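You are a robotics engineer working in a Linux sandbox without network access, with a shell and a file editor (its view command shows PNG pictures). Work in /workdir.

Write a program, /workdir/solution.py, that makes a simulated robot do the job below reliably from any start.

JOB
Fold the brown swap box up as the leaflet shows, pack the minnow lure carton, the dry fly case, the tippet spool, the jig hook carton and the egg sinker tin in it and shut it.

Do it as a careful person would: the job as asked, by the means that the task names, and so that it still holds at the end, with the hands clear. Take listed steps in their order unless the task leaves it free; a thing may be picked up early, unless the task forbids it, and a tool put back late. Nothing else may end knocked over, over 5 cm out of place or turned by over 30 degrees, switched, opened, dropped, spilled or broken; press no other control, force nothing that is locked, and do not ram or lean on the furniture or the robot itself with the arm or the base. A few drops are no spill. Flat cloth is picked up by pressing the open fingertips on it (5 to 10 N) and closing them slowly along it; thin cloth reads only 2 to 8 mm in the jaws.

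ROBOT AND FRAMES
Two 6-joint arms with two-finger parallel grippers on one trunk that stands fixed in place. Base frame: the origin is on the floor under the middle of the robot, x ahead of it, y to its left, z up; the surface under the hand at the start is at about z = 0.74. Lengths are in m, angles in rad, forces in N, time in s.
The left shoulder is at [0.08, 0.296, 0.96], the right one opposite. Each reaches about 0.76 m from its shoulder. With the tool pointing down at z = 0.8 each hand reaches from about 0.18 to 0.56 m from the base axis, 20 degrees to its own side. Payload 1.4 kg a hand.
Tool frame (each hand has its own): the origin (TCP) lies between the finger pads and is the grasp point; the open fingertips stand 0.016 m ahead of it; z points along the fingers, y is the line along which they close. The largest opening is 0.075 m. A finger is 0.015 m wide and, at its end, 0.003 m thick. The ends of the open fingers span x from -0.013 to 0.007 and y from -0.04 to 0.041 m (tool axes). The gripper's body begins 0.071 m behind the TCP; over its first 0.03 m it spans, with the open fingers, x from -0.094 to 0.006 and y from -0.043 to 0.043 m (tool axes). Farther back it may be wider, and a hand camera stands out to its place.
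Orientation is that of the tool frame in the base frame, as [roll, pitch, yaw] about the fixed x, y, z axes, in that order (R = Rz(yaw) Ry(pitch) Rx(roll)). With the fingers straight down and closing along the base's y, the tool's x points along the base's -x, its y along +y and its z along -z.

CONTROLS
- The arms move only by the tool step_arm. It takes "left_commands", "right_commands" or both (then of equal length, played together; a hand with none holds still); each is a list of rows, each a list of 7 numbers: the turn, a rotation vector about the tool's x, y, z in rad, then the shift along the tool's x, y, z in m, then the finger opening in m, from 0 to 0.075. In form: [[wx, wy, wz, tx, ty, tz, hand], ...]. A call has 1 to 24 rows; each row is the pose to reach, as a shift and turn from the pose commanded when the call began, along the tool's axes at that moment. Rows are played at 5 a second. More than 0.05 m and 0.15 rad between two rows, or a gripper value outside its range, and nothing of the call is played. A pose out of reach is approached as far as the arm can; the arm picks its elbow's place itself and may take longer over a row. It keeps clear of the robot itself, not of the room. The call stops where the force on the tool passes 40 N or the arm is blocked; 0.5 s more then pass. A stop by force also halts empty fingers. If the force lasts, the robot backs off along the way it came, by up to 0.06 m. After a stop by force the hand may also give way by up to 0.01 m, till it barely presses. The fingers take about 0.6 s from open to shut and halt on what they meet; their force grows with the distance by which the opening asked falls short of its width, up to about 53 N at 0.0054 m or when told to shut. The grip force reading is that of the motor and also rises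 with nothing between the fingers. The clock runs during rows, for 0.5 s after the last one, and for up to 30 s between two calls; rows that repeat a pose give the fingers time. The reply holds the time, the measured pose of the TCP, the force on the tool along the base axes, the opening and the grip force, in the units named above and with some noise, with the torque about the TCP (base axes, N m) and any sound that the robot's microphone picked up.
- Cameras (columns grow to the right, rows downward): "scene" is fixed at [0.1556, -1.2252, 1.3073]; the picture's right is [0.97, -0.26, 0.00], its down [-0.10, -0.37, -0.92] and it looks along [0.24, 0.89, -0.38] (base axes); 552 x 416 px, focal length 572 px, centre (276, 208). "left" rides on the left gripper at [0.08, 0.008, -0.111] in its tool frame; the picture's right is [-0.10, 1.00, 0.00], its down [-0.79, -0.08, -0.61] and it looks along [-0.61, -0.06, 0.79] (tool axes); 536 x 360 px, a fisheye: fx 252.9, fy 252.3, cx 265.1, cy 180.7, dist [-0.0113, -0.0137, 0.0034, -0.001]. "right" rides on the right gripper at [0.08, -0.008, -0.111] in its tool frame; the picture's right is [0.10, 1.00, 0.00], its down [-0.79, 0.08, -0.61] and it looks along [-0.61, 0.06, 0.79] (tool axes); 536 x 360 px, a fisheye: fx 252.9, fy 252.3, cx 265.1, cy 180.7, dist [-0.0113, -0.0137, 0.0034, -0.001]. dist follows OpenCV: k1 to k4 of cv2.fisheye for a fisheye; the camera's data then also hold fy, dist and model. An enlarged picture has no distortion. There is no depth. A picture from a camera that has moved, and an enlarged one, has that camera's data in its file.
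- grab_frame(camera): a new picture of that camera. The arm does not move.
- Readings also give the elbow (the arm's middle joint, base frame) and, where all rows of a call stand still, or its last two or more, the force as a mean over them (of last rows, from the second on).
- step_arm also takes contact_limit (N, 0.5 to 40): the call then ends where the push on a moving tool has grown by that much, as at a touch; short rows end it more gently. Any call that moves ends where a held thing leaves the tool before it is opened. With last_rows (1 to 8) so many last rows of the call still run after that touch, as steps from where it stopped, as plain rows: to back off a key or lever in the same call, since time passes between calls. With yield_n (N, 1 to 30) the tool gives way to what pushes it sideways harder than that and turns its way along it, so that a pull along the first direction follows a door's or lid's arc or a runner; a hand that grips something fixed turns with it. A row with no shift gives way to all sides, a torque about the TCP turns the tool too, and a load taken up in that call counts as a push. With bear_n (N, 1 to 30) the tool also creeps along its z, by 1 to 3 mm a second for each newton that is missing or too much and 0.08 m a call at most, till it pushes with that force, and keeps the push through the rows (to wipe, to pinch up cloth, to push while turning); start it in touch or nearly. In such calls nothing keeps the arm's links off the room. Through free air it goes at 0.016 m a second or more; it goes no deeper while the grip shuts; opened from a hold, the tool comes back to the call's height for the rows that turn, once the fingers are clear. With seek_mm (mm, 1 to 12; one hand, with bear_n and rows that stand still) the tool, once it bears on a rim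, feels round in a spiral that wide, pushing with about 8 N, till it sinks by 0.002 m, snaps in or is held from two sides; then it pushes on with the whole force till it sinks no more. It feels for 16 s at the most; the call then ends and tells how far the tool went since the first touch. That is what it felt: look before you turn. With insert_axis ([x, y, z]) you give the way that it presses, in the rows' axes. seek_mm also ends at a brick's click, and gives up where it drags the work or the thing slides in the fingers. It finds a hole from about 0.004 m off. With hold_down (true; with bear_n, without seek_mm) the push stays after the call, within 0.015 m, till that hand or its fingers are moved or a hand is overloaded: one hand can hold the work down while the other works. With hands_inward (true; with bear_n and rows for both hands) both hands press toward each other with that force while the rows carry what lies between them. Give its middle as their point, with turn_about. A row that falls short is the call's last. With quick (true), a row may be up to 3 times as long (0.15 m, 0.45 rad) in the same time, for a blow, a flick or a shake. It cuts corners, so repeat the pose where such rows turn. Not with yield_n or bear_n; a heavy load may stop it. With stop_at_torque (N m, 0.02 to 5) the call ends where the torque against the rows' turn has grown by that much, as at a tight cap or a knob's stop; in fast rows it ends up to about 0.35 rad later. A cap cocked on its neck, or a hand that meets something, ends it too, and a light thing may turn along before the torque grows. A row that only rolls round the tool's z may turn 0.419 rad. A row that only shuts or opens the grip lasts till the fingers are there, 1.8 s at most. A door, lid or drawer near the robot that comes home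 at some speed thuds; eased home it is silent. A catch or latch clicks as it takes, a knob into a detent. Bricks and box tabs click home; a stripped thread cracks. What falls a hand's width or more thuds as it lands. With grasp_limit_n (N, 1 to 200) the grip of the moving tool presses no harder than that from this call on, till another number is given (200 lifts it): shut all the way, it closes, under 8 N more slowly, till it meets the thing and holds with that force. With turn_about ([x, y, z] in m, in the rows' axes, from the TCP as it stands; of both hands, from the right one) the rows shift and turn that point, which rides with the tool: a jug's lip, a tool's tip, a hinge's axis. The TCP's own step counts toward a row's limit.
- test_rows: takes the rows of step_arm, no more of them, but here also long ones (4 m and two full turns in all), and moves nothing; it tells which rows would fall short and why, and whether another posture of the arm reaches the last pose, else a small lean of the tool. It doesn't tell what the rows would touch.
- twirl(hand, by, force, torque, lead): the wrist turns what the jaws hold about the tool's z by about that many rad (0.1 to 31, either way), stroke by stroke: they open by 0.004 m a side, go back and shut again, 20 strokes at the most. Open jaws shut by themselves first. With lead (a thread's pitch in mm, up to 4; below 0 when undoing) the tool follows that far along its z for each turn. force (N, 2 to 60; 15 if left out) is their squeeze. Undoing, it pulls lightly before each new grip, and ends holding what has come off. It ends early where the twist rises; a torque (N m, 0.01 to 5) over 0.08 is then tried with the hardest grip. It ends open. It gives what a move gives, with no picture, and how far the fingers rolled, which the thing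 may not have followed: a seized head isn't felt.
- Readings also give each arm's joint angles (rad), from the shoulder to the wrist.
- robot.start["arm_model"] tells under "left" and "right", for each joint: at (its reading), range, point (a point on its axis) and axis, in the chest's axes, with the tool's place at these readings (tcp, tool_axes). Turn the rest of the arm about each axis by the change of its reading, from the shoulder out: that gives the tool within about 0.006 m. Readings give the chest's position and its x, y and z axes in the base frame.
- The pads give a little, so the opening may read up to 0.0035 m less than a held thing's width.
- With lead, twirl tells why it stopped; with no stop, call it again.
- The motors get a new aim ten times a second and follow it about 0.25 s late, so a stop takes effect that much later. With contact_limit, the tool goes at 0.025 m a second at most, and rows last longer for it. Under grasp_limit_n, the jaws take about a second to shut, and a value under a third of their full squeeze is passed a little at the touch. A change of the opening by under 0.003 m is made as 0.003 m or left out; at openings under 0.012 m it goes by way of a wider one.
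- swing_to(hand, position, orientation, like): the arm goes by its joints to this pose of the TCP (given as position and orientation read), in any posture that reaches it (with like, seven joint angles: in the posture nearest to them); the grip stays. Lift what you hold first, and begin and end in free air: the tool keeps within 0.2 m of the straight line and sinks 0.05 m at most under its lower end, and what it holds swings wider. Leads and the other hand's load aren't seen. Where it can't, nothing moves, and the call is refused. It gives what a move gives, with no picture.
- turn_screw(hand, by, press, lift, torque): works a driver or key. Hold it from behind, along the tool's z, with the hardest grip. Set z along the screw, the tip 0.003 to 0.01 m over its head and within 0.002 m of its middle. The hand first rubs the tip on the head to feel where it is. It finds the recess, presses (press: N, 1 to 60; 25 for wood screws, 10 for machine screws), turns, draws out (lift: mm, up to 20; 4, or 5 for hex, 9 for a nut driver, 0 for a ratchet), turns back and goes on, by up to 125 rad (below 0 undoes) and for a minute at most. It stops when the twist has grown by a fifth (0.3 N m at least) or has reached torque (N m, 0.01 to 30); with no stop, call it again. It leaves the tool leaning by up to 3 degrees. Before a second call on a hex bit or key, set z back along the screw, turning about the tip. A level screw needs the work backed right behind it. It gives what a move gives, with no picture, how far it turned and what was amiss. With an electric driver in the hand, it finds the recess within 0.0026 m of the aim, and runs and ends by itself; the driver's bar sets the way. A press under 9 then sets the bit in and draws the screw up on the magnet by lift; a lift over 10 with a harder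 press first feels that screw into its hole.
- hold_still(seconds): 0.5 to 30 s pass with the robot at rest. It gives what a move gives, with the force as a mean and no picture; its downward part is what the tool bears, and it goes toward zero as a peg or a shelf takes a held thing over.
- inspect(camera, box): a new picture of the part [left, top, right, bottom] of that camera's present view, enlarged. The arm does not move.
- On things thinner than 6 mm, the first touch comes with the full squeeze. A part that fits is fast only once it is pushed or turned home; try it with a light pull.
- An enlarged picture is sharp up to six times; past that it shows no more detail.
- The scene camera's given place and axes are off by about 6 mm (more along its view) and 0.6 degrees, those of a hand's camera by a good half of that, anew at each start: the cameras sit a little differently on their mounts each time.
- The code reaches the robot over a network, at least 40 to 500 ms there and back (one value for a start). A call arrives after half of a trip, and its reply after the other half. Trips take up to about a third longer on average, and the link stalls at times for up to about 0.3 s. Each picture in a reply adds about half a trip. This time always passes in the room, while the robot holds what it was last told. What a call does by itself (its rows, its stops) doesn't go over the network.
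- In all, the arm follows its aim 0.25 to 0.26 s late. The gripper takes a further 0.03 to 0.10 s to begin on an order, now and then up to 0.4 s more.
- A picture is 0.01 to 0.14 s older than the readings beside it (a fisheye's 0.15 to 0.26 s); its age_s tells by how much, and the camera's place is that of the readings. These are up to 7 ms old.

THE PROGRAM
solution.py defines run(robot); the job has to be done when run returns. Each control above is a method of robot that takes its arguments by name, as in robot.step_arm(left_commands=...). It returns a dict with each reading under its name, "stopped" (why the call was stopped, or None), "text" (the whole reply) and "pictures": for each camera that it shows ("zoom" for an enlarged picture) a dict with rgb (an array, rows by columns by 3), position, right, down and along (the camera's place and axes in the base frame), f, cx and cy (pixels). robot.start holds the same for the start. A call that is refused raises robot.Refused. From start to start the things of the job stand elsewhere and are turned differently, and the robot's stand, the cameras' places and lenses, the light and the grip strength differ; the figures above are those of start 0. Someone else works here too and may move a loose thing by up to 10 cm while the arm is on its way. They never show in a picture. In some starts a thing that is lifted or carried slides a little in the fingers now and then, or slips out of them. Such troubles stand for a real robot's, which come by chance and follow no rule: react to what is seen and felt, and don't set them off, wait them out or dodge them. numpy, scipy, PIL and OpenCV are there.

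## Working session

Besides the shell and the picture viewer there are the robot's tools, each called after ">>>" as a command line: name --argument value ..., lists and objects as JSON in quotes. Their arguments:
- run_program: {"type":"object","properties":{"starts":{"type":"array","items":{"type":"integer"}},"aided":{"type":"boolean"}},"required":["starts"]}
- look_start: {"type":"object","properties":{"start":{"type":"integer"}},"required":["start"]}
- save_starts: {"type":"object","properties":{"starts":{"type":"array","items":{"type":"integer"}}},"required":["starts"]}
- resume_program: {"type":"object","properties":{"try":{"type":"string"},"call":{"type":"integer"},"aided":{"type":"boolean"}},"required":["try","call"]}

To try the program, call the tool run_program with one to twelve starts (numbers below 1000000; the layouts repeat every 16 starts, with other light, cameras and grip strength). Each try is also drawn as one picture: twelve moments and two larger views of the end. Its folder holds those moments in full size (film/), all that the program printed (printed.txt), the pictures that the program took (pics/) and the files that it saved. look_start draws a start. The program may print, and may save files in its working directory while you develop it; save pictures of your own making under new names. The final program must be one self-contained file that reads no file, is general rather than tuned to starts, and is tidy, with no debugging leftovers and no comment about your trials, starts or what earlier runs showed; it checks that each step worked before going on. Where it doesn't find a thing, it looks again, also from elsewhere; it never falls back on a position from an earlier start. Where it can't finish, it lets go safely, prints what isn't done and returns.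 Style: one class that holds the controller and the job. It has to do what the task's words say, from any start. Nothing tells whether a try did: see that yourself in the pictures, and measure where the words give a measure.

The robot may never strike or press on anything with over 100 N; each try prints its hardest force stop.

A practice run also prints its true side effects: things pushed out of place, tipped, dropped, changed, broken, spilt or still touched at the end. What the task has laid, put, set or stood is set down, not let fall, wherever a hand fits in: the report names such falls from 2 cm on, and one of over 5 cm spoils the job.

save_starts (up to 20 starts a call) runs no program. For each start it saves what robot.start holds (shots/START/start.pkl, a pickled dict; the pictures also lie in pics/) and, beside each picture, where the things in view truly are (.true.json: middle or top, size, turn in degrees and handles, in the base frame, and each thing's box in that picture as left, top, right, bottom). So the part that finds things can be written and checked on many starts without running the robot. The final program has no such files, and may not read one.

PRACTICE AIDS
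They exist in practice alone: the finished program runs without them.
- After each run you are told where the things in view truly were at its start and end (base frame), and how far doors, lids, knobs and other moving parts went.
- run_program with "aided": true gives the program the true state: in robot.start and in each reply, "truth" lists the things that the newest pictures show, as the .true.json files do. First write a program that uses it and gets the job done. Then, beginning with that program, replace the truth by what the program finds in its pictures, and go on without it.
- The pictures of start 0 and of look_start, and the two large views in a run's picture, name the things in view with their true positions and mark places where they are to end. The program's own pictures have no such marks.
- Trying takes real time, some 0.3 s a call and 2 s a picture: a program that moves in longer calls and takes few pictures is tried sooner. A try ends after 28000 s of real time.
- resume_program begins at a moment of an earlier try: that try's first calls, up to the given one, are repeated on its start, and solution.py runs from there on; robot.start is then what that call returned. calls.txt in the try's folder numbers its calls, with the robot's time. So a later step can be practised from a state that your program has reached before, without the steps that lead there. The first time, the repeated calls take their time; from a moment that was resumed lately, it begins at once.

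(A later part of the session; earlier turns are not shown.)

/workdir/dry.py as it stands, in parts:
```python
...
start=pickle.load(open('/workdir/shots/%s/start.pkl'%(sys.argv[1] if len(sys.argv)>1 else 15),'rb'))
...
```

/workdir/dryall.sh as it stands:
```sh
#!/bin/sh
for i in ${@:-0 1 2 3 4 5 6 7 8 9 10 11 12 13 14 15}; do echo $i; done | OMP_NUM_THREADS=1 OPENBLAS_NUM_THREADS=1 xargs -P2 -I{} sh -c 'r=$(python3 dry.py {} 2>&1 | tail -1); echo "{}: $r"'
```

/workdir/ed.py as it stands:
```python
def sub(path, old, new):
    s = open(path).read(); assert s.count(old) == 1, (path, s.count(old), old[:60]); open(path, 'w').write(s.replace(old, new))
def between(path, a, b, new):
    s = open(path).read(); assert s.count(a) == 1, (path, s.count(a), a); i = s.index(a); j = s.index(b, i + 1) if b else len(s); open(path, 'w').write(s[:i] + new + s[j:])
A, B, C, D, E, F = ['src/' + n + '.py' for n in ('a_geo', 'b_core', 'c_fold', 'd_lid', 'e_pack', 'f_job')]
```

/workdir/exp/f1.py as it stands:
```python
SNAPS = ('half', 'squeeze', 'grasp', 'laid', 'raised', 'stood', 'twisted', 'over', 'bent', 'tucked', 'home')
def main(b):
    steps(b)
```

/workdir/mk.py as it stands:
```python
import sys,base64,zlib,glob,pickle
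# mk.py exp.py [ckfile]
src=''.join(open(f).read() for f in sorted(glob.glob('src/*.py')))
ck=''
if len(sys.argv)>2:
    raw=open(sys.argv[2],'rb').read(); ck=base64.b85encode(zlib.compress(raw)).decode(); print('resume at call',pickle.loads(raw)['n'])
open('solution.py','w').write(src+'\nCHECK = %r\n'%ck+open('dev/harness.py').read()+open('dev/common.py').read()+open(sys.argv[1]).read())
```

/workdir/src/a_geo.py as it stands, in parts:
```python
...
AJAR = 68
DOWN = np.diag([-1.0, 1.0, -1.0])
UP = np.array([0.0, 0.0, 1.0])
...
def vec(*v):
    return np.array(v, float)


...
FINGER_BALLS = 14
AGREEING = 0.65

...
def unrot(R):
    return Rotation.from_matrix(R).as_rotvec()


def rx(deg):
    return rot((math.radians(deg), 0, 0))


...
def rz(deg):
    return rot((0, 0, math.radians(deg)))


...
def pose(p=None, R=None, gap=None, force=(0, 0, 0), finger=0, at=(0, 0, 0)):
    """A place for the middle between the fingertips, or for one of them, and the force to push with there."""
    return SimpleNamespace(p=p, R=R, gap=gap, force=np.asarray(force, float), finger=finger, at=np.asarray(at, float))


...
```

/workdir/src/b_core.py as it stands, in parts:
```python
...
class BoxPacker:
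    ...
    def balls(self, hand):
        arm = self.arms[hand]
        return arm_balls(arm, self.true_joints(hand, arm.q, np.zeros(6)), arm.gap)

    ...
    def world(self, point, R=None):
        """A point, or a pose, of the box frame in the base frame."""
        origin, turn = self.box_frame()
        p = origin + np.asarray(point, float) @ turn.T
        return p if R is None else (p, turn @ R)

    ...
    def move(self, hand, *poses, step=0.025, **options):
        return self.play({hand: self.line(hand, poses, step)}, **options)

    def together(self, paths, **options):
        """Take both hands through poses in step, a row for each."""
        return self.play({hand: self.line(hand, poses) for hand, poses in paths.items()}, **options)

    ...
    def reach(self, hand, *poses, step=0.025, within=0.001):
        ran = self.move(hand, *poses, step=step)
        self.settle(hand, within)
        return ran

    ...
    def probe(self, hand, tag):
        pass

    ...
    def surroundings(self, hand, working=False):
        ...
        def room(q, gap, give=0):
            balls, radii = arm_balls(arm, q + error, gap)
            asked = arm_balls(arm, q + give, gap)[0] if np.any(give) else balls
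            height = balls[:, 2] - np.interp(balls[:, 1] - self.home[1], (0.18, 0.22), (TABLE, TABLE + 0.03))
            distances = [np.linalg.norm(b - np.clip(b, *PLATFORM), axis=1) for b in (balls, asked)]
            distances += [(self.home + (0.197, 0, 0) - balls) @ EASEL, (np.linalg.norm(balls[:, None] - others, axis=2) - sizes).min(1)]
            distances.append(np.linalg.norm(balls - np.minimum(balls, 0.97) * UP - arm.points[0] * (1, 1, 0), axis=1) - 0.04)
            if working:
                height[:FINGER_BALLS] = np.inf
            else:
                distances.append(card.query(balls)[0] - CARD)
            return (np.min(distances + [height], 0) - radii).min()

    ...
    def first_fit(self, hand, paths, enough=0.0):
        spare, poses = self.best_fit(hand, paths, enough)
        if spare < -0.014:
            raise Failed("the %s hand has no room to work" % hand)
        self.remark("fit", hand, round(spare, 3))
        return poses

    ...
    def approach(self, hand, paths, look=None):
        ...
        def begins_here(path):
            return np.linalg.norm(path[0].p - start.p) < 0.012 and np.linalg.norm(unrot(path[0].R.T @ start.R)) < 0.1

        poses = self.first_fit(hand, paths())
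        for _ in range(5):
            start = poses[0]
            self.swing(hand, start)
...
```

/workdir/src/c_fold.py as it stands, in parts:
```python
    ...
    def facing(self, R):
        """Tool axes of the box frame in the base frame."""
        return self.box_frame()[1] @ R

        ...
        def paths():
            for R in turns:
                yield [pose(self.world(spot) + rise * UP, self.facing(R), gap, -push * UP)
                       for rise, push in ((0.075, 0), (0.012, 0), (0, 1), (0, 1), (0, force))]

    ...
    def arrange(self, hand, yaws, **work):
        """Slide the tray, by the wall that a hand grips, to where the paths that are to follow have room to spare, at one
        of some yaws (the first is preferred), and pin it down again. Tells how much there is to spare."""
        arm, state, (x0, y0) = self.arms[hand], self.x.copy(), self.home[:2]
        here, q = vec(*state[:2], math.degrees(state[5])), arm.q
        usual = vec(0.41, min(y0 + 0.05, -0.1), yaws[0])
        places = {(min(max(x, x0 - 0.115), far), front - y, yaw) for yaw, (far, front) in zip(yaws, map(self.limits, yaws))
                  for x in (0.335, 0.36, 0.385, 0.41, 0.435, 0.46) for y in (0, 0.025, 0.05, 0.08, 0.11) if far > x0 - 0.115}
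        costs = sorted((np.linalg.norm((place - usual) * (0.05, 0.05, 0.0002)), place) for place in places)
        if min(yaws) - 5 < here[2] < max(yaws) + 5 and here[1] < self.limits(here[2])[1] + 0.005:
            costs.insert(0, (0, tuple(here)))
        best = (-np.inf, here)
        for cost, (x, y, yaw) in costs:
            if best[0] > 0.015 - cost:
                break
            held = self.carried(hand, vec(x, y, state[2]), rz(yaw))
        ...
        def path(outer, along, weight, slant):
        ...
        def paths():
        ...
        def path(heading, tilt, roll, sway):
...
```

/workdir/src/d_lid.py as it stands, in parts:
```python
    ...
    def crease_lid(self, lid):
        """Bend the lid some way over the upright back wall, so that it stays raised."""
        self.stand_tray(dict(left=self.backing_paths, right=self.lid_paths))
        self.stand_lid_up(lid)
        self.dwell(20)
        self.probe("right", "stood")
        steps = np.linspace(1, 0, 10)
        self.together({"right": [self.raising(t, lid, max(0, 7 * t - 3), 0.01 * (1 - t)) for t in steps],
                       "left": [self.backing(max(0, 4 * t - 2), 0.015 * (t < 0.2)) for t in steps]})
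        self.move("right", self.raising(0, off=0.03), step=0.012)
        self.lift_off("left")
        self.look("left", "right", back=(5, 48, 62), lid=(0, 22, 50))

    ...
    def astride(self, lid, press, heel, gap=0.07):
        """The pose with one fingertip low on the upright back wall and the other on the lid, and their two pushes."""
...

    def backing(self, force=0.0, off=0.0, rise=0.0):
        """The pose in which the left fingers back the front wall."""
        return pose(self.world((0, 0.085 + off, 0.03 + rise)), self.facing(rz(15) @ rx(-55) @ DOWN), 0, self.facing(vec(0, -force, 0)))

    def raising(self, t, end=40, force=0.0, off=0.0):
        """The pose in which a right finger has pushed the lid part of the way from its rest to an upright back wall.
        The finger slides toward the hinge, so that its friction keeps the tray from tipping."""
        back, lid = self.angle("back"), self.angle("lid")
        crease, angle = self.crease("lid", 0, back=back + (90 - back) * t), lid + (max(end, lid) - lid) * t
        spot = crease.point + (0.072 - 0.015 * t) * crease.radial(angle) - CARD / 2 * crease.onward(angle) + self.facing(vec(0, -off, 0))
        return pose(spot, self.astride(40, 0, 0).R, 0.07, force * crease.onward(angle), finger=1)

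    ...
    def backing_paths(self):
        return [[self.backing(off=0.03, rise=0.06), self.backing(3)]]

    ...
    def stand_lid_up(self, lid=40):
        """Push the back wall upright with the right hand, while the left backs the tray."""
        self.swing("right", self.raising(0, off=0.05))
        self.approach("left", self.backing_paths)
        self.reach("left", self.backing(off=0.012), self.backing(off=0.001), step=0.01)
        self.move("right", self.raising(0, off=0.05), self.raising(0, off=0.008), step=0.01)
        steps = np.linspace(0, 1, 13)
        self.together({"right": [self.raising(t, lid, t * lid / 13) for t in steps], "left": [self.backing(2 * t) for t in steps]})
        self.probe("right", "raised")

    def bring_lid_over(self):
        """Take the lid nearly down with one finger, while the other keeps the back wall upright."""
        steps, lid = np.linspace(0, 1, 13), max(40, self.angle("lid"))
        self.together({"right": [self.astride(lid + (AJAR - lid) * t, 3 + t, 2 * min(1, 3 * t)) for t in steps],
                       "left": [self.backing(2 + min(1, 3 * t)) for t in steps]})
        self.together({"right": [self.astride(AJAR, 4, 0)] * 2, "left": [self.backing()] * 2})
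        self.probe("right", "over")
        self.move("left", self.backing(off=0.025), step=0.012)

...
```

View /workdir/v/a.jpg

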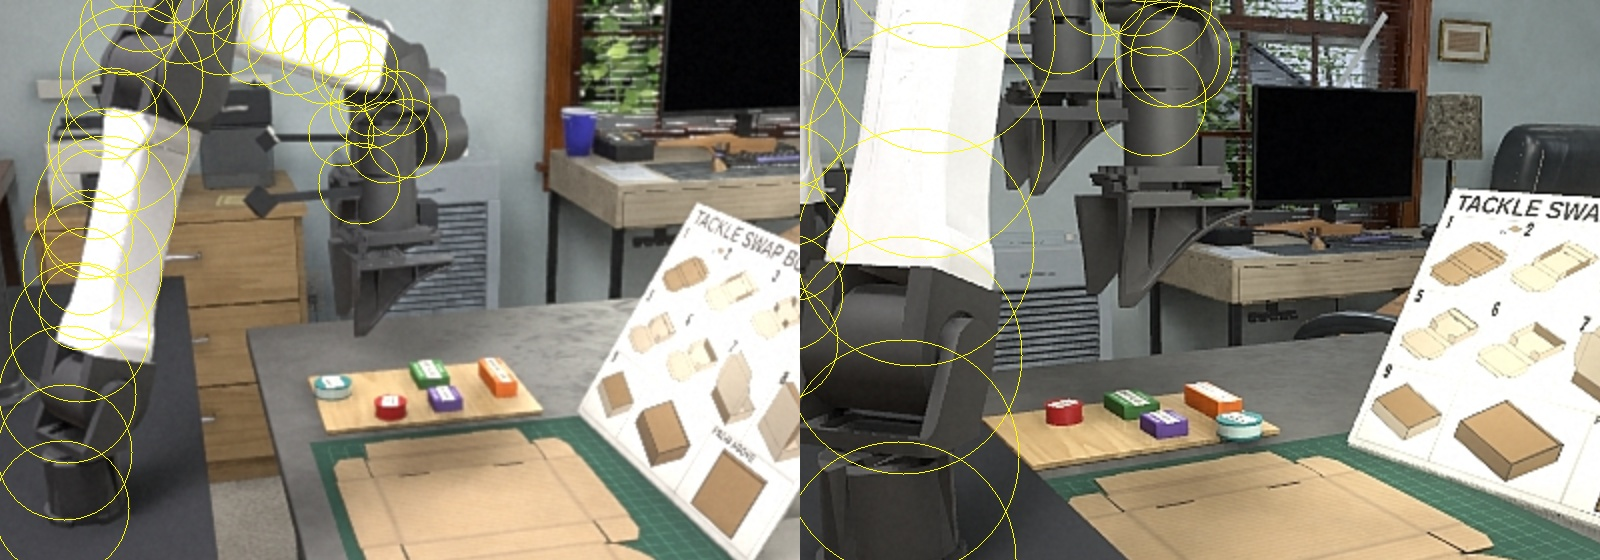

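```bash
cd /workdir && cat > /tmp/e.py <<'E'
from ed import *
sub(A, "AGREEING = 0.65", "AGREEING = 0.58")
sub(B, '''            distances.append(np.linalg.norm(balls - np.minimum(balls, 0.97) * UP - arm.points[0] * (1, 1, 0), axis=1) - 0.04)
''', '''            distances.append(np.linalg.norm(balls - np.minimum(balls, 0.97) * UP - arm.points[0] * (1, 1, 0), axis=1) - 0.04)
            distances.append(np.linalg.norm(balls[:, :2], axis=1) - 0.03)
''')
sub(B, '''            return np.linalg.norm(path[0].p - start.p) < 0.012 and np.linalg.norm(unrot(path[0].R.T @ start.R)) < 0.1

        poses = self.first_fit(hand, paths())
        for _ in range(5):
''', '''            return max(np.linalg.norm(path[0].p - start.p) / 0.12, np.linalg.norm(unrot(path[0].R.T @ start.R))) < 0.1 + 0.05 * attempt

        poses = self.first_fit(hand, paths())
        for attempt in range(5):
''')
sub(C, '''        usual = vec(0.41, min(y0 + 0.05, -0.1), yaws[0])
        places = {(min(max(x, x0 - 0.115), far), front - y, yaw)''', '''        usual, near = vec(0.41, min(y0 + 0.05, -0.1), yaws[0]), x0 - (0.115 if hand == "left" else 0.088)
        places = {(min(max(x, near), far), front - y, yaw)''')
sub(C, "if far > x0 - 0.115}", "if far > near}")
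between(D, "    def backing(self", "    def raising(self", '''    def backing(self, force=0.0, weight=0.0, off=0.0, rise=0.0):
        """The pose in which the left fingers straddle the front wall's outer edge, to back the tray and hold it down."""
        return pose(self.world((0, 0.083 + off, 0.036 + off / 3 + rise)), self.facing(rz(15) @ rx(-55) @ DOWN), 0.012,
                    self.facing(vec(0, -force, -weight)), finger=1)

''')
sub(D, "[[self.backing(off=0.03, rise=0.06), self.backing(3)]]", "[[self.backing(off=0.03, rise=0.05), self.backing(), self.backing(5, 13)]]")
sub(D, '''        self.reach("left", self.backing(off=0.012), self.backing(off=0.001), step=0.01)
''', '''        self.reach("left", self.backing(off=0.012), self.backing(off=0.003, rise=0.003), step=0.01)
        self.move("left", *[self.backing(2, rise=0.003)] * 2, self.backing(2.5, 13), step=0.003)
        self.probe("left", "backed")
''')
sub(D, '''"left": [self.backing(2 * t) for t in steps]})
        self.probe("right", "raised")''', '''"left": [self.backing(2.5 + 2.5 * t, 13) for t in steps]})
        self.probe("right", "raised")''')
sub(D, '''                       "left": [self.backing(2 + min(1, 3 * t)) for t in steps]})
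''', '''                       "left": [self.backing(5, 13) for t in steps]})
''')
sub(D, '''        self.together({"right": [self.astride(AJAR, 4, 0)] * 2, "left": [self.backing()] * 2})
''', '''        self.together({"right": [self.astride(AJAR, 4, 0)] * 4, "left": [self.backing(5 * t, 13 * t) for t in (0.6, 0.3, 0, 0)]})
''')
sub(D, '''                       "left": [self.backing(max(0, 4 * t - 2), 0.015 * (t < 0.2)) for t in steps]})
        self.move("right", self.raising(0, off=0.03), step=0.012)
''', '''                       "left": [self.backing(max(0, 7 * t - 2), 13) for t in steps]})
        self.move("right", self.raising(0, off=0.03), step=0.012)
        self.move("left", self.backing(), self.backing(off=0.012))
''')
E
PYTHONPATH=. python3 /tmp/e.py && cat dry.py | head -120
```

```text
"""dry run of solution.py on ideal kinematics: dry.py [start]"""
import sys,os,pickle,numpy as np,runpy
from scipy.spatial.transform import Rotation
D='/tmp/dry'+(sys.argv[1] if len(sys.argv)>1 else ''); os.makedirs(D,exist_ok=True); os.system('rm -f %s/*'%D); os.chdir(D)
M=runpy.run_path('/workdir/solution.py')
start=pickle.load(open('/workdir/shots/%s/start.pkl'%(sys.argv[1] if len(sys.argv)>1 else 15),'rb'))
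class Fake:
    Refused=RuntimeError
    def __init__(s): s.start=start; s.t=0
    def bind(s,b):
        s.b=b; s.cmd={h:a.sent for h,a in b.arms.items()}; s.q={h:a.q.copy() for h,a in b.arms.items()}; s.g={h:a.gap for h,a in b.arms.items()}
    def reply(s):
        r=dict(text='',stopped=None,time_s=round(s.t,1))
        for h in s.cmd:
            r[h+'_position']=s.cmd[h][0]; r[h+'_orientation']=Rotation.from_matrix(s.cmd[h][1]).as_euler('xyz'); r[h+'_joint angles']=np.insert(s.q[h],2,0)
            r[h+'_finger_gap']=s.g[h]; r[h+'_ft_force']=[0,0,0]; r[h+'_wrist_torque']=[0,0,0]; r[h+'_grip_force']=0
        return r
    def step_arm(s,**k):
        for h in s.cmd:
            rows=k.get(h+'_commands')
            if not rows: continue
            p0,R0=s.cmd[h]; last=np.zeros(6); s.t+=.2*len(rows)+.7
            for r in rows:
                r=np.array(r); assert np.linalg.norm(r[3:6]-last[3:])<=.05 and np.linalg.norm(M['unrot'](M['rot'](r[:3])@M['rot'](last[:3]).T))<=.15,('row too long',r,last); last=r[:6]
                s.cmd[h]=(p0+R0@r[3:6],R0@M['rot'](r[:3])); s.q[h],_=M['inverse'](s.b.arms[h],*s.cmd[h]); s.g[h]=r[6]
        return s.reply()
    def hold_still(s,**k): return s.reply()
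    def grab_frame(s,camera): return dict(text='',pictures={camera:start['pictures'][camera]})
    def inspect(s,camera,box): return dict(text='',pictures={'zoom':start['pictures'][camera]})
f=Fake(); b=M['Dev'](f); f.bind(b); b.dry=True
G=M['main'].__globals__; Dev=M['Dev']
def look(*hands,**creases):
    for k,(lo,a,hi) in creases.items(): b.expect(k,a,1)
import json
TG={t['name']:np.array([*t['centre'][:2],t['yaw']%180-90]) for c in ('scene','left','right') for t in json.load(open('/workdir/shots/%s/pics/000_%s.true.json'%(sys.argv[1],c)))['things'] if t['name'] in G['GOODS']}
def locate(*names):
    for n in names: b.goods.setdefault(n,TG[n])
    return True
b.locate=locate
b.persist=lambda step:step()
b.miss=lambda h:np.zeros(3); b.look=look; b.settle=lambda *a,**k:None; b.mark=lambda n:None; b.probe=lambda *a:None; b.trace=lambda *a:None
b.fit=lambda *a:None if hasattr(b,'found') else Dev.fit(b,*a)
def fb(v,l=.5,p=None,panels=None): return np.array([100,100]) if hasattr(b,'found') else Dev.fit_box(b,v,l)
b.fit_box=fb; b.fit=lambda *a: None if hasattr(b,'found') else Dev.fit(b,*a)
def find(): Dev.find(b); b.found=1; G['log']('home',b.home.round(3))
b.find=find
def lock(R): Dev.lock_front(b,R); b.clicked=True
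b.lock_front=lock
note=b.note; held=set()
def note2(r):
    for h,a in b.arms.items():
        if a.wrench.any(): a.q=a.q_aim.copy()
        import inspect
        fn=[f.function for f in inspect.stack()]
        if a.gap==0 and (('grip' in fn or 'twist' in fn) and 'swing' not in fn and abs(b.tool(h)[0][2]-.98)>.02 or h in held): a.gap=.0022 if h=='right' else .009; held.add(h)
        elif a.gap>0: held.discard(h)
        if a.gap==0 and h=='left' and 'transfer' in fn and 'swing' not in fn: a.gap=.04
        if 'pinch' in fn and h=='right' and a.wrench.any() and a.grip<.047: a.gap=a.grip+.024
b.note=note2
ff=b.first_fit
def ff2(hand,paths):
    paths=list(paths)
    if len(paths)>40:
        r=ff(hand,paths); i=[i for i,P in enumerate(paths) if P is r][0]
        if i>1: G['log']('   pick',r[0].p.round(2),i,r[0].R[:,2].round(2),'sway %.0f'%np.degrees(r[0].R[2,1]),r[0].gap)
        return r
    paths=list(paths); room=b.surroundings(hand,True); out=[]
    import inspect
    for P in paths[:12]:
        try: rows=b.line(hand,P)
        except Exception as e: out.append('X'); continue
        re=[r.reach for r in rows]; ro=[room(r.q,r.grip,r.give) for r in rows]; i=int(np.argmin(re)); r=rows[i]; a=b.arms[hand]
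        lim=np.minimum(r.q+r.give-a.low,a.high-r.q-r.give); j=int(lim.argmin()) if lim.min()<r.reach+.01 else 'L'
        k=int(np.argmin(ro)); balls,radii=G['arm_balls'](a,rows[k].q,rows[k].grip); o,sz=b.balls(G['OTHER'][hand])
        d=dict(plat=np.linalg.norm(balls-np.clip(balls,*G['PLATFORM']),axis=1)-radii,easel=(b.home+(.197,0,0)-balls)@G['EASEL']-radii,arm=(np.linalg.norm(balls[:,None]-o,axis=2)-sz).min(1)-radii)
        w=min(d,key=lambda k:d[k].min()); w=w+str(int(d[w].argmin())) if d[w].min()<ro[k]+.006 else 'tab'
        out.append('r%.2f(j%s@%d) %.0f(%s@%d)'%(re[i],j,i,ro[k]*1e3,w,k))
    fn=[f.function for f in inspect.stack()[1:4]]; b.remark=lambda *a:got.append(a); got=[]
    try: r=ff(hand,paths); got=[(0,0,[i for i,P in enumerate(paths) if P is r][0],got[0][2])]; del b.remark
    except G['Failed']:
        r=[P for P,o in zip(paths,out) if o!='X']; got=[(0,0,-1,-1)]
        if not r: G['log']('!!',hand,fn,'all out of reach'); raise
        r=r[0]
    key=(hand,fn[1],len(paths),round(b.x[5],1),np.round(r[2].p if len(r)>2 else r[0].p,1).tobytes())
    if key not in seen and (len(sys.argv)>2 or got[0][3]<0): G['log']('!!' if got[0][2]<0 else '  ',hand,fn[1],b.x[:2].round(2),'->',got[0][2:],' | '.join(out))
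    seen.add(key); return r
seen=set()
b.first_fit=ff2
try: M['main'](b); print('dry ok',b.robot.n,'calls',round(f.t),'s')
except Exception as e:
    import traceback; print('FAIL',e,[(t.name,t.lineno) for t in traceback.extract_tb(e.__traceback__)][2:])
```

```bash
cd /workdir && python3 mk.py exp/f1.py && time sh dryall.sh 8 14 1 7 15 2 && for i in 8 14 1 7 15 2; do echo "== $i"; grep -v "^MARK\|remark fit\|^  fit" /tmp/dry$i/log.txt | cut -c1-200; done
```

```text
8: dry ok 391 calls 815 s
14: dry ok 462 calls 959 s
1: dry ok 388 calls 809 s
7: dry ok 434 calls 916 s
15: dry ok 383 calls 797 s
2: dry ok 428 calls 888 s
== 8
===== find
home [ 0.494 -0.236  0.74 ]
===== fold_sides
===== fold_ears
===== fold_front
  remark arrange 0.013 [  0.41   -0.174 -10.   ]
===== fold_back
  remark arrange 0.008 [  0.41   -0.174 -10.   ]
===== fold_wings
  remark arrange 0.015 [  0.41   -0.178 -50.   ]
  remark arrange 0.015 [  0.41   -0.178 -50.   ]
  remark arrange 0.013 [ 0.435 -0.187  0.   ]
===== pack
  remark arrange -0.003 [  0.385  -0.212 -10.   ]
===== shut
== 14
===== find
home [ 0.46  -0.298  0.741]
===== fold_sides
===== fold_ears
===== fold_front
  remark arrange -0.009 [  0.372  -0.213 -10.   ]
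   left roll_front [ 0.37 -0.21] -> (2, np.float64(-0.006)) X | X | r0.02(j2@22) 5(arm39@22) | r0.52(j2@22) -15(arm39@22) | r0.75(j2@22) -19(arm39@22)
===== fold_back
  remark arrange 0.012 [ 0.41 -0.19  0.  ]
  remark arrange 0.009 [ 0.41 -0.19  0.  ]
  remark arrange 0.009 [  0.41  -0.22 -20.  ]
===== fold_wings
  remark arrange 0.013 [  0.385  -0.238 -60.   ]
  remark arrange 0.015 [  0.41   -0.239 -50.   ]
  remark arrange 0.013 [  0.435  -0.231 -10.   ]
===== pack
  remark arrange -0.008 [  0.36  -0.22 -20.  ]
   pick [0.57 0.01 0.82] 6 [ 0.14 -0.56 -0.81] sway 16 0.057999999999999996
   pick [0.57 0.01 0.82] 6 [ 0.14 -0.56 -0.81] sway 16 0.057999999999999996
===== shut
== 1
===== find
home [ 0.494 -0.234  0.739]
===== fold_sides
===== fold_ears
===== fold_front
  remark arrange 0.015 [ 0.41  -0.184  0.   ]
===== fold_back
  remark arrange 0.008 [ 0.41  -0.184  0.   ]
  remark arrange 0.011 [  0.41   -0.205 -20.   ]
===== fold_wings
  remark arrange 0.015 [  0.41   -0.175 -50.   ]
  remark arrange 0.015 [  0.41   -0.175 -50.   ]
  remark arrange 0.013 [ 0.435 -0.205  0.   ]
===== pack
  remark arrange -0.004 [ 0.41  -0.125  0.   ]
   left ff2 [ 0.41 -0.13] -> (2, np.float64(-0.001)) X | X | r0.21(jL@0) 8(tab@2) | r0.62(j2@0) 7(tab@2) | r0.82(j2@0) 5(tab@2)
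   left approach [ 0.41 -0.13] -> (2, np.float64(-0.001)) X | X | r0.21(jL@0) 8(tab@2) | r0.62(j2@0) 7(tab@2) | r0.82(j2@0) 5(tab@2)
   left pack [ 0.41 -0.13] -> (2, np.float64(-0.001)) X | X | r0.21(jL@0) 8(tab@2) | r0.62(j2@0) 7(tab@2) | r0.82(j2@0) 5(tab@2)
===== shut
== 7
===== find
home [ 0.349 -0.247  0.74 ]
===== fold_sides
===== fold_ears
===== fold_front
  remark arrange 0.013 [ 0.393 -0.161  0.   ]
===== fold_back
   left grip [ 0.39 -0.16] -> (3, np.float64(-0.002)) r0.70(j3@0) -20(tab@3) | r0.82(j3@0) -30(tab@3) | r0.89(j4@0) -15(plat28@3) | r0.51(j3@0) 7(tab@3)
  remark arrange 0.009 [ 0.393 -0.161  0.   ]
  remark arrange 0.011 [  0.403  -0.218 -20.   ]
===== fold_wings
  remark arrange 0.014 [  0.398  -0.188 -50.   ]
  remark arrange 0.015 [  0.398  -0.188 -50.   ]
  remark arrange 0.012 [ 0.423 -0.211  0.   ]
===== pack
  remark arrange -0.004 [  0.385  -0.161 -10.   ]
   left ff2 [ 0.38 -0.16] -> (3, np.float64(-0.001)) X | X | X | r0.34(jL@0) 8(tab@2) | r0.65(j2@0) 6(tab@2)
   left approach [ 0.38 -0.16] -> (3, np.float64(-0.001)) X | X | X | r0.34(jL@0) 8(tab@2) | r0.65(j2@0) 6(tab@2)
   left pack [ 0.38 -0.16] -> (3, np.float64(-0.001)) X | X | X | r0.34(jL@0) 8(tab@2) | r0.65(j2@0) 6(tab@2)
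   pick [0.21 0.15 0.82] 535 [-0.39  0.2  -0.9 ] sway 23 0.075
   pick [0.21 0.15 0.82] 535 [-0.39  0.2  -0.9 ] sway 23 0.075
===== shut
== 15
===== find
home [ 0.396 -0.087  0.74 ]
===== fold_sides
===== fold_ears
===== fold_front
===== fold_back
   left grip [ 0.4  -0.09] -> (3, np.float64(-0.002)) r0.88(j3@0) -20(tab@3) | r1.01(j3@0) -30(tab@3) | r0.92(j2@3) -28(tab@3) | r0.70(j3@0) 7(tab@3)
  remark arrange 0.009 [ 0.41  -0.099  0.   ]
===== fold_wings
  remark arrange 0.014 [  0.41   -0.115 -50.   ]
  remark arrange 0.015 [  0.41   -0.115 -50.   ]
  remark arrange 0.015 [ 0.41  -0.099  0.   ]
===== pack
===== shut
== 2
===== find
home [ 0.351 -0.089  0.74 ]
===== fold_sides
===== fold_ears
===== fold_front
===== fold_back
  remark arrange 0.009 [ 0.397 -0.092 -0.01 ]
===== fold_wings
  remark arrange 0.014 [  0.4    -0.092 -50.   ]
  remark arrange 0.015 [  0.4    -0.092 -50.   ]
  remark arrange 0.015 [ 0.41  -0.106  0.   ]
===== pack
===== shut
real	1m18.463s
user	2m28.803s
sys	0m0.828s
```

>>> run_program --starts '[14,8,23,2,0,1]' --aided true

```text
start 14: the program ran to its end; ended at 1549 s after 827 calls; force stops 0; side effects: none; picture: runs/055_start14/film.png
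truly, at the start (base frame, m): brown swap box middle [0.45, -0.29, 0.741], turned -180.0 degrees; minnow lure carton middle [0.566, 0.007, 0.76], turned -100.0 degrees; brown swap box inside top [0.45, -0.292, 0.743], turned -180.0 degrees; dry fly case middle [0.488, 0.06, 0.757], turned -100.0 degrees; tippet spool middle [0.401, -0.023, 0.757], turned 109.0 degrees; jig hook carton middle [0.473, -0.031, 0.757], turned -100.0 degrees; egg sinker tin middle [0.313, 0.052, 0.755], turned 3.0 degrees; brown swap box right front ear middle [0.327, -0.185, 0.741], turned to -0.0 degrees (shut 90.0, open 0.0); brown swap box right side middle [0.327, -0.29, 0.741], turned to 0.0 degrees (shut 90.0, open 0.0); brown swap box front wall middle [0.45, -0.187, 0.741], turned to -0.0 degrees (shut 90.0, open 0.0); brown swap box wall top middle [0.45, -0.162, 0.741], turned to -0.0 degrees (shut 90.0, open 0.0); brown swap box inner wall middle [0.45, -0.138, 0.741], turned to 0.0 degrees (shut 90.0, open 0.0); brown swap box right back ear middle [0.327, -0.393, 0.741], turned to 0.0 degrees (shut 90.0, open 0.0); brown swap box back wall middle [0.45, -0.394, 0.741], turned to -0.0 degrees (shut 90.0, open 0.0); brown swap box left front ear middle [0.573, -0.185, 0.741], turned to -0.0 degrees (shut 90.0, open 0.0); brown swap box left side middle [0.573, -0.29, 0.741], turned to 0.0 degrees (shut 90.0, open 0.0)
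truly, at the end (base frame, m): brown swap box middle [0.356, -0.218, 0.741], turned 161.0 degrees; brown swap box inside top [0.356, -0.22, 0.743], turned 161.0 degrees; brown swap box back wall middle [0.329, -0.296, 0.763], turned to 87.0 degrees (shut 90.0, open 0.0); brown swap box left back ear middle [0.403, -0.318, 0.763], turned to 89.3 degrees (shut 90.0, open 0.0); brown swap box right back ear middle [0.257, -0.266, 0.763], turned to 89.4 degrees (shut 90.0, open 0.0); brown swap box lid middle [0.354, -0.225, 0.784], turned to 93.0 degrees (shut 90.0, open 0.0); brown swap box left lid wing middle [0.447, -0.255, 0.768], turned to 88.1 degrees (shut 90.0, open 0.0); brown swap box left side middle [0.452, -0.252, 0.763], turned to 89.1 degrees (shut 90.0, open 0.0); brown swap box right lid wing middle [0.263, -0.19, 0.768], turned to 88.3 degrees (shut 90.0, open 0.0); brown swap box right side middle [0.26, -0.184, 0.763], turned to 89.1 degrees (shut 90.0, open 0.0); brown swap box wall top middle [0.383, -0.144, 0.785], turned to 81.2 degrees (shut 90.0, open 0.0); brown swap box lid flap middle [0.38, -0.152, 0.767], turned to 86.4 degrees (shut 90.0, open 0.0); brown swap box inner wall middle [0.381, -0.148, 0.764], turned to 97.7 degrees (shut 90.0, open 0.0); brown swap box front wall middle [0.384, -0.141, 0.763], turned to 89.4 degrees (shut 90.0, open 0.0); brown swap box right front ear middle [0.312, -0.119, 0.763], turned to 89.5 degrees (shut 90.0, open 0.0)
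truly, parts that move: brown swap box right front ear turns from 90 (shut) to 0 (open) degrees: -0 at the start, -13.5 to 156.7 on the way, 89.5 at the end; brown swap box right side turns from 90 (shut) to 0 (open) degrees: 0 at the start, 0 to 140.8 on the way, 89.1 at the end; brown swap box front wall turns from 90 (shut) to 0 (open) degrees: -0 at the start, -0.8 to 90.8 on the way, 89.4 at the end; brown swap box wall top turns from 90 (shut) to 0 (open) degrees: -0 at the start, -0 to 95.7 on the way, 81.2 at the end; brown swap box inner wall turns from 90 (shut) to 0 (open) degrees: 0 at the start, 0 to 106.9 on the way, 97.7 at the end; brown swap box right back ear turns from 90 (shut) to 0 (open) degrees: 0 at the start, -13.5 to 146 on the way, 89.4 at the end; brown swap box back wall turns from 90 (shut) to 0 (open) degrees: -0 at the start, -0.6 to 90.6 on the way, 87 at the end; brown swap box left front ear turns from 90 (shut) to 0 (open) degrees: -0 at the start, -26.8 to 153.6 on the way, 89.5 at the end

start 8: the program ran to its end; ended at 1569 s after 855 calls; force stops 0; side effects: none; picture: runs/055_start8/film.png
truly, at the start (base frame, m): brown swap box middle [0.5, -0.24, 0.741], turned -180.0 degrees; minnow lure carton middle [0.606, 0.083, 0.76], turned -87.0 degrees; brown swap box inside top [0.5, -0.242, 0.743], turned -180.0 degrees; dry fly case middle [0.519, 0.118, 0.757], turned -87.0 degrees; tippet spool middle [0.438, 0.162, 0.757], turned 106.0 degrees; jig hook carton middle [0.524, 0.027, 0.757], turned -87.0 degrees; egg sinker tin middle [0.459, -0.011, 0.758], turned 98.0 degrees; brown swap box right front ear middle [0.377, -0.135, 0.741], turned to -0.0 degrees (shut 90.0, open 0.0); brown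 swap box right side middle [0.377, -0.24, 0.741], turned to 0.0 degrees (shut 90.0, open 0.0); brown swap box front wall middle [0.5, -0.137, 0.741], turned to -0.0 degrees (shut 90.0, open 0.0); brown swap box wall top middle [0.5, -0.112, 0.741], turned to -0.0 degrees (shut 90.0, open 0.0); brown swap box inner wall middle [0.5, -0.088, 0.741], turned to 0.0 degrees (shut 90.0, open 0.0); brown swap box right back ear middle [0.377, -0.343, 0.741], turned to 0.0 degrees (shut 90.0, open 0.0); brown swap box back wall middle [0.5, -0.344, 0.741], turned to -0.0 degrees (shut 90.0, open 0.0); brown swap box left front ear middle [0.623, -0.135, 0.741], turned to -0.0 degrees (shut 90.0, open 0.0); brown swap box left side middle [0.623, -0.24, 0.741], turned to 0.0 degrees (shut 90.0, open 0.0)
truly, at the end (base frame, m): brown swap box middle [0.383, -0.192, 0.741], turned 171.0 degrees; brown swap box inside top [0.383, -0.194, 0.743], turned 171.0 degrees; brown swap box back wall middle [0.371, -0.274, 0.763], turned to 87.4 degrees (shut 90.0, open 0.0); brown swap box right back ear middle [0.295, -0.258, 0.763], turned to 89.4 degrees (shut 90.0, open 0.0); brown swap box lid middle [0.382, -0.199, 0.783], turned to 93.5 degrees (shut 90.0, open 0.0); brown swap box right lid wing middle [0.286, -0.181, 0.767], turned to 87.5 degrees (shut 90.0, open 0.0); brown swap box right side middle [0.283, -0.177, 0.763], turned to 89.6 degrees (shut 90.0, open 0.0); brown swap box left side middle [0.484, -0.208, 0.763], turned to 89.3 degrees (shut 90.0, open 0.0); brown swap box wall top middle [0.395, -0.115, 0.785], turned to 80.1 degrees (shut 90.0, open 0.0); brown swap box lid flap middle [0.394, -0.123, 0.765], turned to 86.2 degrees (shut 90.0, open 0.0);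 brown swap box inner wall middle [0.395, -0.118, 0.765], turned to 98.8 degrees (shut 90.0, open 0.0); brown swap box right front ear middle [0.322, -0.103, 0.763], turned to 89.5 degrees (shut 90.0, open 0.0); brown swap box front wall middle [0.396, -0.111, 0.763], turned to 89.4 degrees (shut 90.0, open 0.0)
truly, parts that move: brown swap box right front ear turns from 90 (shut) to 0 (open) degrees: -0 at the start, -14.5 to 154.9 on the way, 89.5 at the end; brown swap box right side turns from 90 (shut) to 0 (open) degrees: 0 at the start, 0 to 141.3 on the way, 89.6 at the end; brown swap box front wall turns from 90 (shut) to 0 (open) degrees: -0 at the start, -0.6 to 91.4 on the way, 89.4 at the end; brown swap box wall top turns from 90 (shut) to 0 (open) degrees: -0 at the start, -0 to 96.8 on the way, 80.1 at the end; brown swap box inner wall turns from 90 (shut) to 0 (open) degrees: 0 at the start, 0 to 107.4 on the way, 98.8 at the end; brown swap box right back ear turns from 90 (shut) to 0 (open) degrees: 0 at the start, -14.4 to 154.6 on the way, 89.4 at the end; brown swap box back wall turns from 90 (shut) to 0 (open) degrees: -0 at the start, -0.4 to 90.7 on the way, 87.4 at the end; brown swap box left front ear turns from 90 (shut) to 0 (open) degrees: -0 at the start, -12.6 to 156.4 on the way, 90.3 at the end

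start 23: the program ran to its end; ended at 1559 s after 893 calls; force stops 0; side effects: none; picture: runs/055_start23/film.png
truly, at the start (base frame, m): brown swap box middle [0.35, -0.24, 0.741], turned -180.0 degrees; minnow lure carton middle [0.454, 0.071, 0.76], turned -95.0 degrees; brown swap box inside top [0.35, -0.242, 0.743], turned -180.0 degrees; dry fly case middle [0.372, 0.118, 0.757], turned -95.0 degrees; tippet spool middle [0.208, 0.151, 0.756], turned -29.0 degrees; jig hook carton middle [0.365, 0.027, 0.757], turned -95.0 degrees; egg sinker tin middle [0.294, -0.01, 0.758], turned 167.0 degrees; brown swap box front wall middle [0.35, -0.137, 0.741], turned to -0.0 degrees (shut 90.0, open 0.0); brown swap box right side middle [0.227, -0.24, 0.741], turned to 0.0 degrees (shut 90.0, open 0.0); brown swap box wall top middle [0.35, -0.112, 0.741], turned to -0.0 degrees (shut 90.0, open 0.0); brown swap box back wall middle [0.35, -0.344, 0.741], turned to -0.0 degrees (shut 90.0, open 0.0); brown swap box right front ear middle [0.227, -0.135, 0.741], turned to -0.0 degrees (shut 90.0, open 0.0); brown swap box inner wall middle [0.35, -0.088, 0.741], turned to 0.0 degrees (shut 90.0, open 0.0); brown swap box left side middle [0.473, -0.24, 0.741], turned to 0.0 degrees (shut 90.0, open 0.0); brown swap box right back ear middle [0.227, -0.343, 0.741], turned to 0.0 degrees (shut 90.0, open 0.0); brown swap box left front ear middle [0.473, -0.135, 0.741], turned to -0.0 degrees (shut 90.0, open 0.0)
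truly, at the end (base frame, m): brown swap box middle [0.405, -0.21, 0.741], turned 162.0 degrees; brown swap box inside top [0.405, -0.212, 0.743], turned 162.0 degrees; brown swap box back wall middle [0.38, -0.289, 0.763], turned to 87.0 degrees (shut 90.0, open 0.0); brown swap box right back ear middle [0.308, -0.261, 0.763], turned to 89.3 degrees (shut 90.0, open 0.0); brown swap box lid middle [0.403, -0.217, 0.785], turned to 92.9 degrees (shut 90.0, open 0.0); brown swap box right lid wing middle [0.311, -0.184, 0.768], turned to 87.5 degrees (shut 90.0, open 0.0); brown swap box right side middle [0.309, -0.179, 0.763], turned to 89.7 degrees (shut 90.0, open 0.0); brown swap box left lid wing middle [0.497, -0.244, 0.768], turned to 88.2 degrees (shut 90.0, open 0.0); brown swap box left side middle [0.502, -0.241, 0.763], turned to 89.1 degrees (shut 90.0, open 0.0); brown swap box wall top middle [0.429, -0.135, 0.785], turned to 80.9 degrees (shut 90.0, open 0.0); brown swap box lid flap middle [0.427, -0.143, 0.768], turned to 86.6 degrees (shut 90.0, open 0.0); brown swap box inner wall middle [0.428, -0.139, 0.765], turned to 98.0 degrees (shut 90.0, open 0.0); swap goods board middle [0.349, 0.08, 0.744], turned -95.0 degrees; brown swap box right front ear middle [0.358, -0.113, 0.763], turned to 89.5 degrees (shut 90.0, open 0.0); brown swap box front wall middle [0.43, -0.132, 0.763], turned to 89.4 degrees (shut 90.0, open 0.0); box leaflet middle [0.65, -0.261, 0.873], turned -97.0 degrees
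truly, parts that move: brown swap box front wall turns from 90 (shut) to 0 (open) degrees: -0 at the start, -1 to 91 on the way, 89.4 at the end; brown swap box right side turns from 90 (shut) to 0 (open) degrees: 0 at the start, 0 to 140.3 on the way, 89.7 at the end; brown swap box wall top turns from 90 (shut) to 0 (open) degrees: -0 at the start, -0 to 97.4 on the way, 80.9 at the end; brown swap box back wall turns from 90 (shut) to 0 (open) degrees: -0 at the start, -0 to 90.6 on the way, 87 at the end; brown swap box right front ear turns from 90 (shut) to 0 (open) degrees: -0 at the start, -12.5 to 157.1 on the way, 89.5 at the end; brown swap box inner wall turns from 90 (shut) to 0 (open) degrees: 0 at the start, 0 to 107.1 on the way, 98 at the end; brown swap box left side turns from 90 (shut) to 0 (open) degrees: 0 at the start, 0 to 143.2 on the way, 89.1 at the end; brown swap box right back ear turns from 90 (shut) to 0 (open) degrees: 0 at the start, -12.5 to 150.8 on the way, 89.3 at the end

start 2: the program ran to its end; ended at 1672 s after 801 calls; force stops 0; side effects: none; picture: runs/055_start2/film.png
truly, at the start (base frame, m): brown swap box middle [0.35, -0.09, 0.741], turned -180.0 degrees; minnow lure carton middle [0.469, 0.232, 0.76], turned -86.0 degrees; brown swap box inside top [0.35, -0.092, 0.743], turned -180.0 degrees; dry fly case middle [0.382, 0.267, 0.757], turned -86.0 degrees; tippet spool middle [0.298, 0.292, 0.757], turned 106.0 degrees; jig hook carton middle [0.388, 0.175, 0.757], turned -86.0 degrees; egg sinker tin middle [0.462, 0.125, 0.755], turned -76.0 degrees; swap goods board middle [0.364, 0.225, 0.744], turned -86.0 degrees; brown swap box right front ear middle [0.227, 0.015, 0.741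], turned to -0.0 degrees (shut 90.0, open 0.0); brown swap box right side middle [0.227, -0.09, 0.741], turned to 0.0 degrees (shut 90.0, open 0.0); brown swap box front wall middle [0.35, 0.013, 0.741], turned to -0.0 degrees (shut 90.0, open 0.0); brown swap box wall top middle [0.35, 0.038, 0.741], turned to -0.0 degrees (shut 90.0, open 0.0); brown swap box inner wall middle [0.35, 0.062, 0.741], turned to 0.0 degrees (shut 90.0, open 0.0); brown swap box right back ear middle [0.227, -0.193, 0.741], turned to 0.0 degrees (shut 90.0, open 0.0); brown swap box back wall middle [0.35, -0.194, 0.741], turned to -0.0 degrees (shut 90.0, open 0.0); brown swap box left front ear middle [0.473, 0.015, 0.741], turned to -0.0 degrees (shut 90.0, open 0.0)
truly, at the end (base frame, m): brown swap box middle [0.41, -0.111, 0.741], turned 178.0 degrees; brown swap box inside top [0.41, -0.113, 0.743], turned 178.0 degrees; swap goods board middle [0.364, 0.225, 0.744], turned -86.0 degrees; brown swap box back wall middle [0.407, -0.194, 0.763], turned to 87.0 degrees (shut 90.0, open 0.0); brown swap box right lid wing middle [0.312, -0.113, 0.768], turned to 87.8 degrees (shut 90.0, open 0.0); brown swap box lid middle [0.41, -0.118, 0.785], turned to 92.8 degrees (shut 90.0, open 0.0); brown swap box right side middle [0.309, -0.108, 0.763], turned to 91.1 degrees (shut 90.0, open 0.0)
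truly, parts that move: brown swap box right front ear turns from 90 (shut) to 0 (open) degrees: -0 at the start, -11.6 to 154.2 on the way, 89.6 at the end; brown swap box right side turns from 90 (shut) to 0 (open) degrees: 0 at the start, 0 to 139.9 on the way, 91.1 at the end; brown swap box front wall turns from 90 (shut) to 0 (open) degrees: -0 at the start, -0.8 to 91.2 on the way, 89.4 at the end; brown swap box wall top turns from 90 (shut) to 0 (open) degrees: -0 at the start, -0 to 98 on the way, 82.4 at the end; brown swap box inner wall turns from 90 (shut) to 0 (open) degrees: 0 at the start, 0 to 108.6 on the way, 96.6 at the end; brown swap box right back ear turns from 90 (shut) to 0 (open) degrees: 0 at the start, -11.6 to 151.9 on the way, 89.4 at the end; brown swap box back wall turns from 90 (shut) to 0 (open) degrees: -0 at the start, -0 to 90.6 on the way, 87 at the end; brown swap box left front ear turns from 90 (shut) to 0 (open) degrees: -0 at the start, -17.3 to 155.9 on the way, 89.5 at the end

start 0: the program ran to its end; ended at 1409 s after 768 calls; force stops 1, the hardest at 40 N; side effects: none; picture: runs/055_start0/film.png
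truly, at the start (base frame, m): brown swap box middle [0.45, -0.14, 0.741], turned -180.0 degrees; minnow lure carton middle [0.56, 0.167, 0.76], turned -90.0 degrees; brown swap box inside top [0.45, -0.142, 0.743], turned -180.0 degrees; dry fly case middle [0.475, 0.208, 0.757], turned -90.0 degrees; tippet spool middle [0.34, 0.192, 0.757], turned 95.0 degrees; jig hook carton middle [0.474, 0.116, 0.757], turned -90.0 degrees; egg sinker tin middle [0.4, 0.103, 0.758], turned 77.0 degrees; brown swap box right side middle [0.327, -0.14, 0.741], turned to 0.0 degrees (shut 90.0, open 0.0); brown swap box right front ear middle [0.327, -0.035, 0.741], turned to -0.0 degrees (shut 90.0, open 0.0); swap goods board middle [0.455, 0.168, 0.744], turned -90.0 degrees; brown swap box front wall middle [0.45, -0.037, 0.741], turned to -0.0 degrees (shut 90.0, open 0.0); brown swap box right back ear middle [0.327, -0.243, 0.741], turned to 0.0 degrees (shut 90.0, open 0.0); brown swap box wall top middle [0.45, -0.012, 0.741], turned to -0.0 degrees (shut 90.0, open 0.0); brown swap box inner wall middle [0.45, 0.012, 0.741], turned to 0.0 degrees (shut 90.0, open 0.0); brown swap box back wall middle [0.45, -0.244, 0.741], turned to -0.0 degrees (shut 90.0, open 0.0); brown swap box right lid wing middle [0.337, -0.344, 0.741], turned to 0.0 degrees (shut 90.0, open 0.0)
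truly, at the end (base frame, m): brown swap box middle [0.418, -0.1, 0.741], turned 179.0 degrees; brown swap box inside top [0.418, -0.102, 0.743], turned 179.0 degrees; brown swap box right back ear middle [0.34, -0.177, 0.763], turned to 89.3 degrees (shut 90.0, open 0.0); brown swap box back wall middle [0.417, -0.183, 0.763], turned to 87.0 degrees (shut 90.0, open 0.0); swap goods board middle [0.455, 0.168, 0.744], turned -90.0 degrees; brown swap box right lid wing middle [0.321, -0.102, 0.768], turned to 87.5 degrees (shut 90.0, open 0.0); brown swap box lid middle [0.418, -0.107, 0.784], turned to 93.0 degrees (shut 90.0, open 0.0); brown swap box right side middle [0.317, -0.098, 0.763], turned to 89.5 degrees (shut 90.0, open 0.0)
truly, parts that move: brown swap box right side turns from 90 (shut) to 0 (open) degrees: 0 at the start, 0 to 139.1 on the way, 89.5 at the end; brown swap box right front ear turns from 90 (shut) to 0 (open) degrees: -0 at the start, -10 to 155.4 on the way, 89.5 at the end; brown swap box front wall turns from 90 (shut) to 0 (open) degrees: -0 at the start, -0.9 to 90.9 on the way, 89.4 at the end; brown swap box right back ear turns from 90 (shut) to 0 (open) degrees: 0 at the start, -9.9 to 152.2 on the way, 89.3 at the end; brown swap box wall top turns from 90 (shut) to 0 (open) degrees: -0 at the start, -0 to 97 on the way, 83.3 at the end; brown swap box inner wall turns from 90 (shut) to 0 (open) degrees: 0 at the start, 0 to 106.9 on the way, 95.7 at the end; brown swap box back wall turns from 90 (shut) to 0 (open) degrees: -0 at the start, -0 to 90.6 on the way, 87 at the end; brown swap box right lid wing turns from 90 (shut) to 0 (open) degrees: 0 at the start, -0.6 to 146.7 on the way, 87.5 at the end

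start 1: the program ran to its end; ended at 923 s after 504 calls; force stops 0; side effects: none; picture: runs/055_start1/film.png
truly, at the start (base frame, m): brown swap box middle [0.5, -0.24, 0.741], turned -180.0 degrees; minnow lure carton middle [0.605, 0.08, 0.76], turned -90.0 degrees; brown swap box inside top [0.5, -0.242, 0.743], turned -180.0 degrees; dry fly case middle [0.52, 0.12, 0.757], turned -90.0 degrees; tippet spool middle [0.373, 0.18, 0.756], turned 121.0 degrees; jig hook carton middle [0.52, 0.028, 0.757], turned -90.0 degrees; egg sinker tin middle [0.409, 0.077, 0.758], turned -174.0 degrees; brown swap box right side middle [0.377, -0.24, 0.741], turned to 0.0 degrees (shut 90.0, open 0.0); brown swap box right front ear middle [0.377, -0.135, 0.741], turned to -0.0 degrees (shut 90.0, open 0.0); brown swap box right back ear middle [0.377, -0.343, 0.741], turned to 0.0 degrees (shut 90.0, open 0.0); brown swap box front wall middle [0.5, -0.137, 0.741], turned to -0.0 degrees (shut 90.0, open 0.0); brown swap box wall top middle [0.5, -0.112, 0.741], turned to -0.0 degrees (shut 90.0, open 0.0); brown swap box inner wall middle [0.5, -0.088, 0.741], turned to 0.0 degrees (shut 90.0, open 0.0); brown swap box back wall middle [0.5, -0.344, 0.741], turned to -0.0 degrees (shut 90.0, open 0.0); brown swap box right lid wing middle [0.387, -0.444, 0.741], turned to 0.0 degrees (shut 90.0, open 0.0); brown swap box left side middle [0.623, -0.24, 0.741], turned to 0.0 degrees (shut 90.0, open 0.0)
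truly, at the end (base frame, m): brown swap box middle [0.393, -0.228, 0.742], turned -179.0 degrees; minnow lure carton middle [0.605, 0.08, 0.76], turned -90.0 degrees; brown swap box inside top [0.393, -0.23, 0.743], turned -179.0 degrees; dry fly case middle [0.52, 0.12, 0.757], turned -90.0 degrees; tippet spool middle [0.373, 0.18, 0.756], turned 121.0 degrees; jig hook carton middle [0.52, 0.028, 0.757], turned -90.0 degrees; egg sinker tin middle [0.409, 0.077, 0.758], turned -174.0 degrees; brown swap box right lid wing middle [0.284, -0.434, 0.742], turned to 0.0 degrees (shut 90.0, open 0.0); brown swap box right back ear middle [0.316, -0.308, 0.765], turned to 90.6 degrees (shut 90.0, open 0.0); brown swap box lid middle [0.397, -0.429, 0.741], turned to 0.0 degrees (shut 90.0, open 0.0); brown swap box lid flap middle [0.399, -0.523, 0.741], turned to 0.0 degrees (shut 90.0, open 0.0); brown swap box back wall middle [0.395, -0.331, 0.742], turned to -0.0 degrees (shut 90.0, open 0.0); brown swap box left back ear middle [0.474, -0.306, 0.765], turned to 87.0 degrees (shut 90.0, open 0.0); brown swap box right side middle [0.29, -0.23, 0.763], turned to 84.5 degrees (shut 90.0, open 0.0); brown swap box left lid wing middle [0.511, -0.43, 0.742], turned to 0.0 degrees (shut 90.0, open 0.0); brown swap box left side middle [0.496, -0.226, 0.763], turned to 86.1 degrees (shut 90.0, open 0.0)
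truly, parts that move: brown swap box right side turns from 90 (shut) to 0 (open) degrees: 0 at the start, 0 to 141.1 on the way, 84.5 at the end; brown swap box right front ear turns from 90 (shut) to 0 (open) degrees: -0 at the start, -14.1 to 154.4 on the way, 92.4 at the end; brown swap box right back ear turns from 90 (shut) to 0 (open) degrees: 0 at the start, -14.1 to 151.9 on the way, 90.6 at the end; brown swap box front wall turns from 90 (shut) to 0 (open) degrees: -0 at the start, -1.7 to 90.7 on the way, 46.4 at the end; brown swap box wall top turns from 90 (shut) to 0 (open) degrees: -0 at the start, -0.3 to 7.8 on the way, 1.3 at the end; brown swap box inner wall turns from 90 (shut) to 0 (open) degrees: 0 at the start, -0.1 to 6.5 on the way, 1.4 at the end; brown swap box back wall turns from 90 (shut) to 0 (open) degrees: -0 at the start, -0.2 to 1.5 on the way, -0 at the end; brown swap box right lid wing turns from 90 (shut) to 0 (open) degrees: 0 at the start, 0 to 0 on the way, 0 at the end
```

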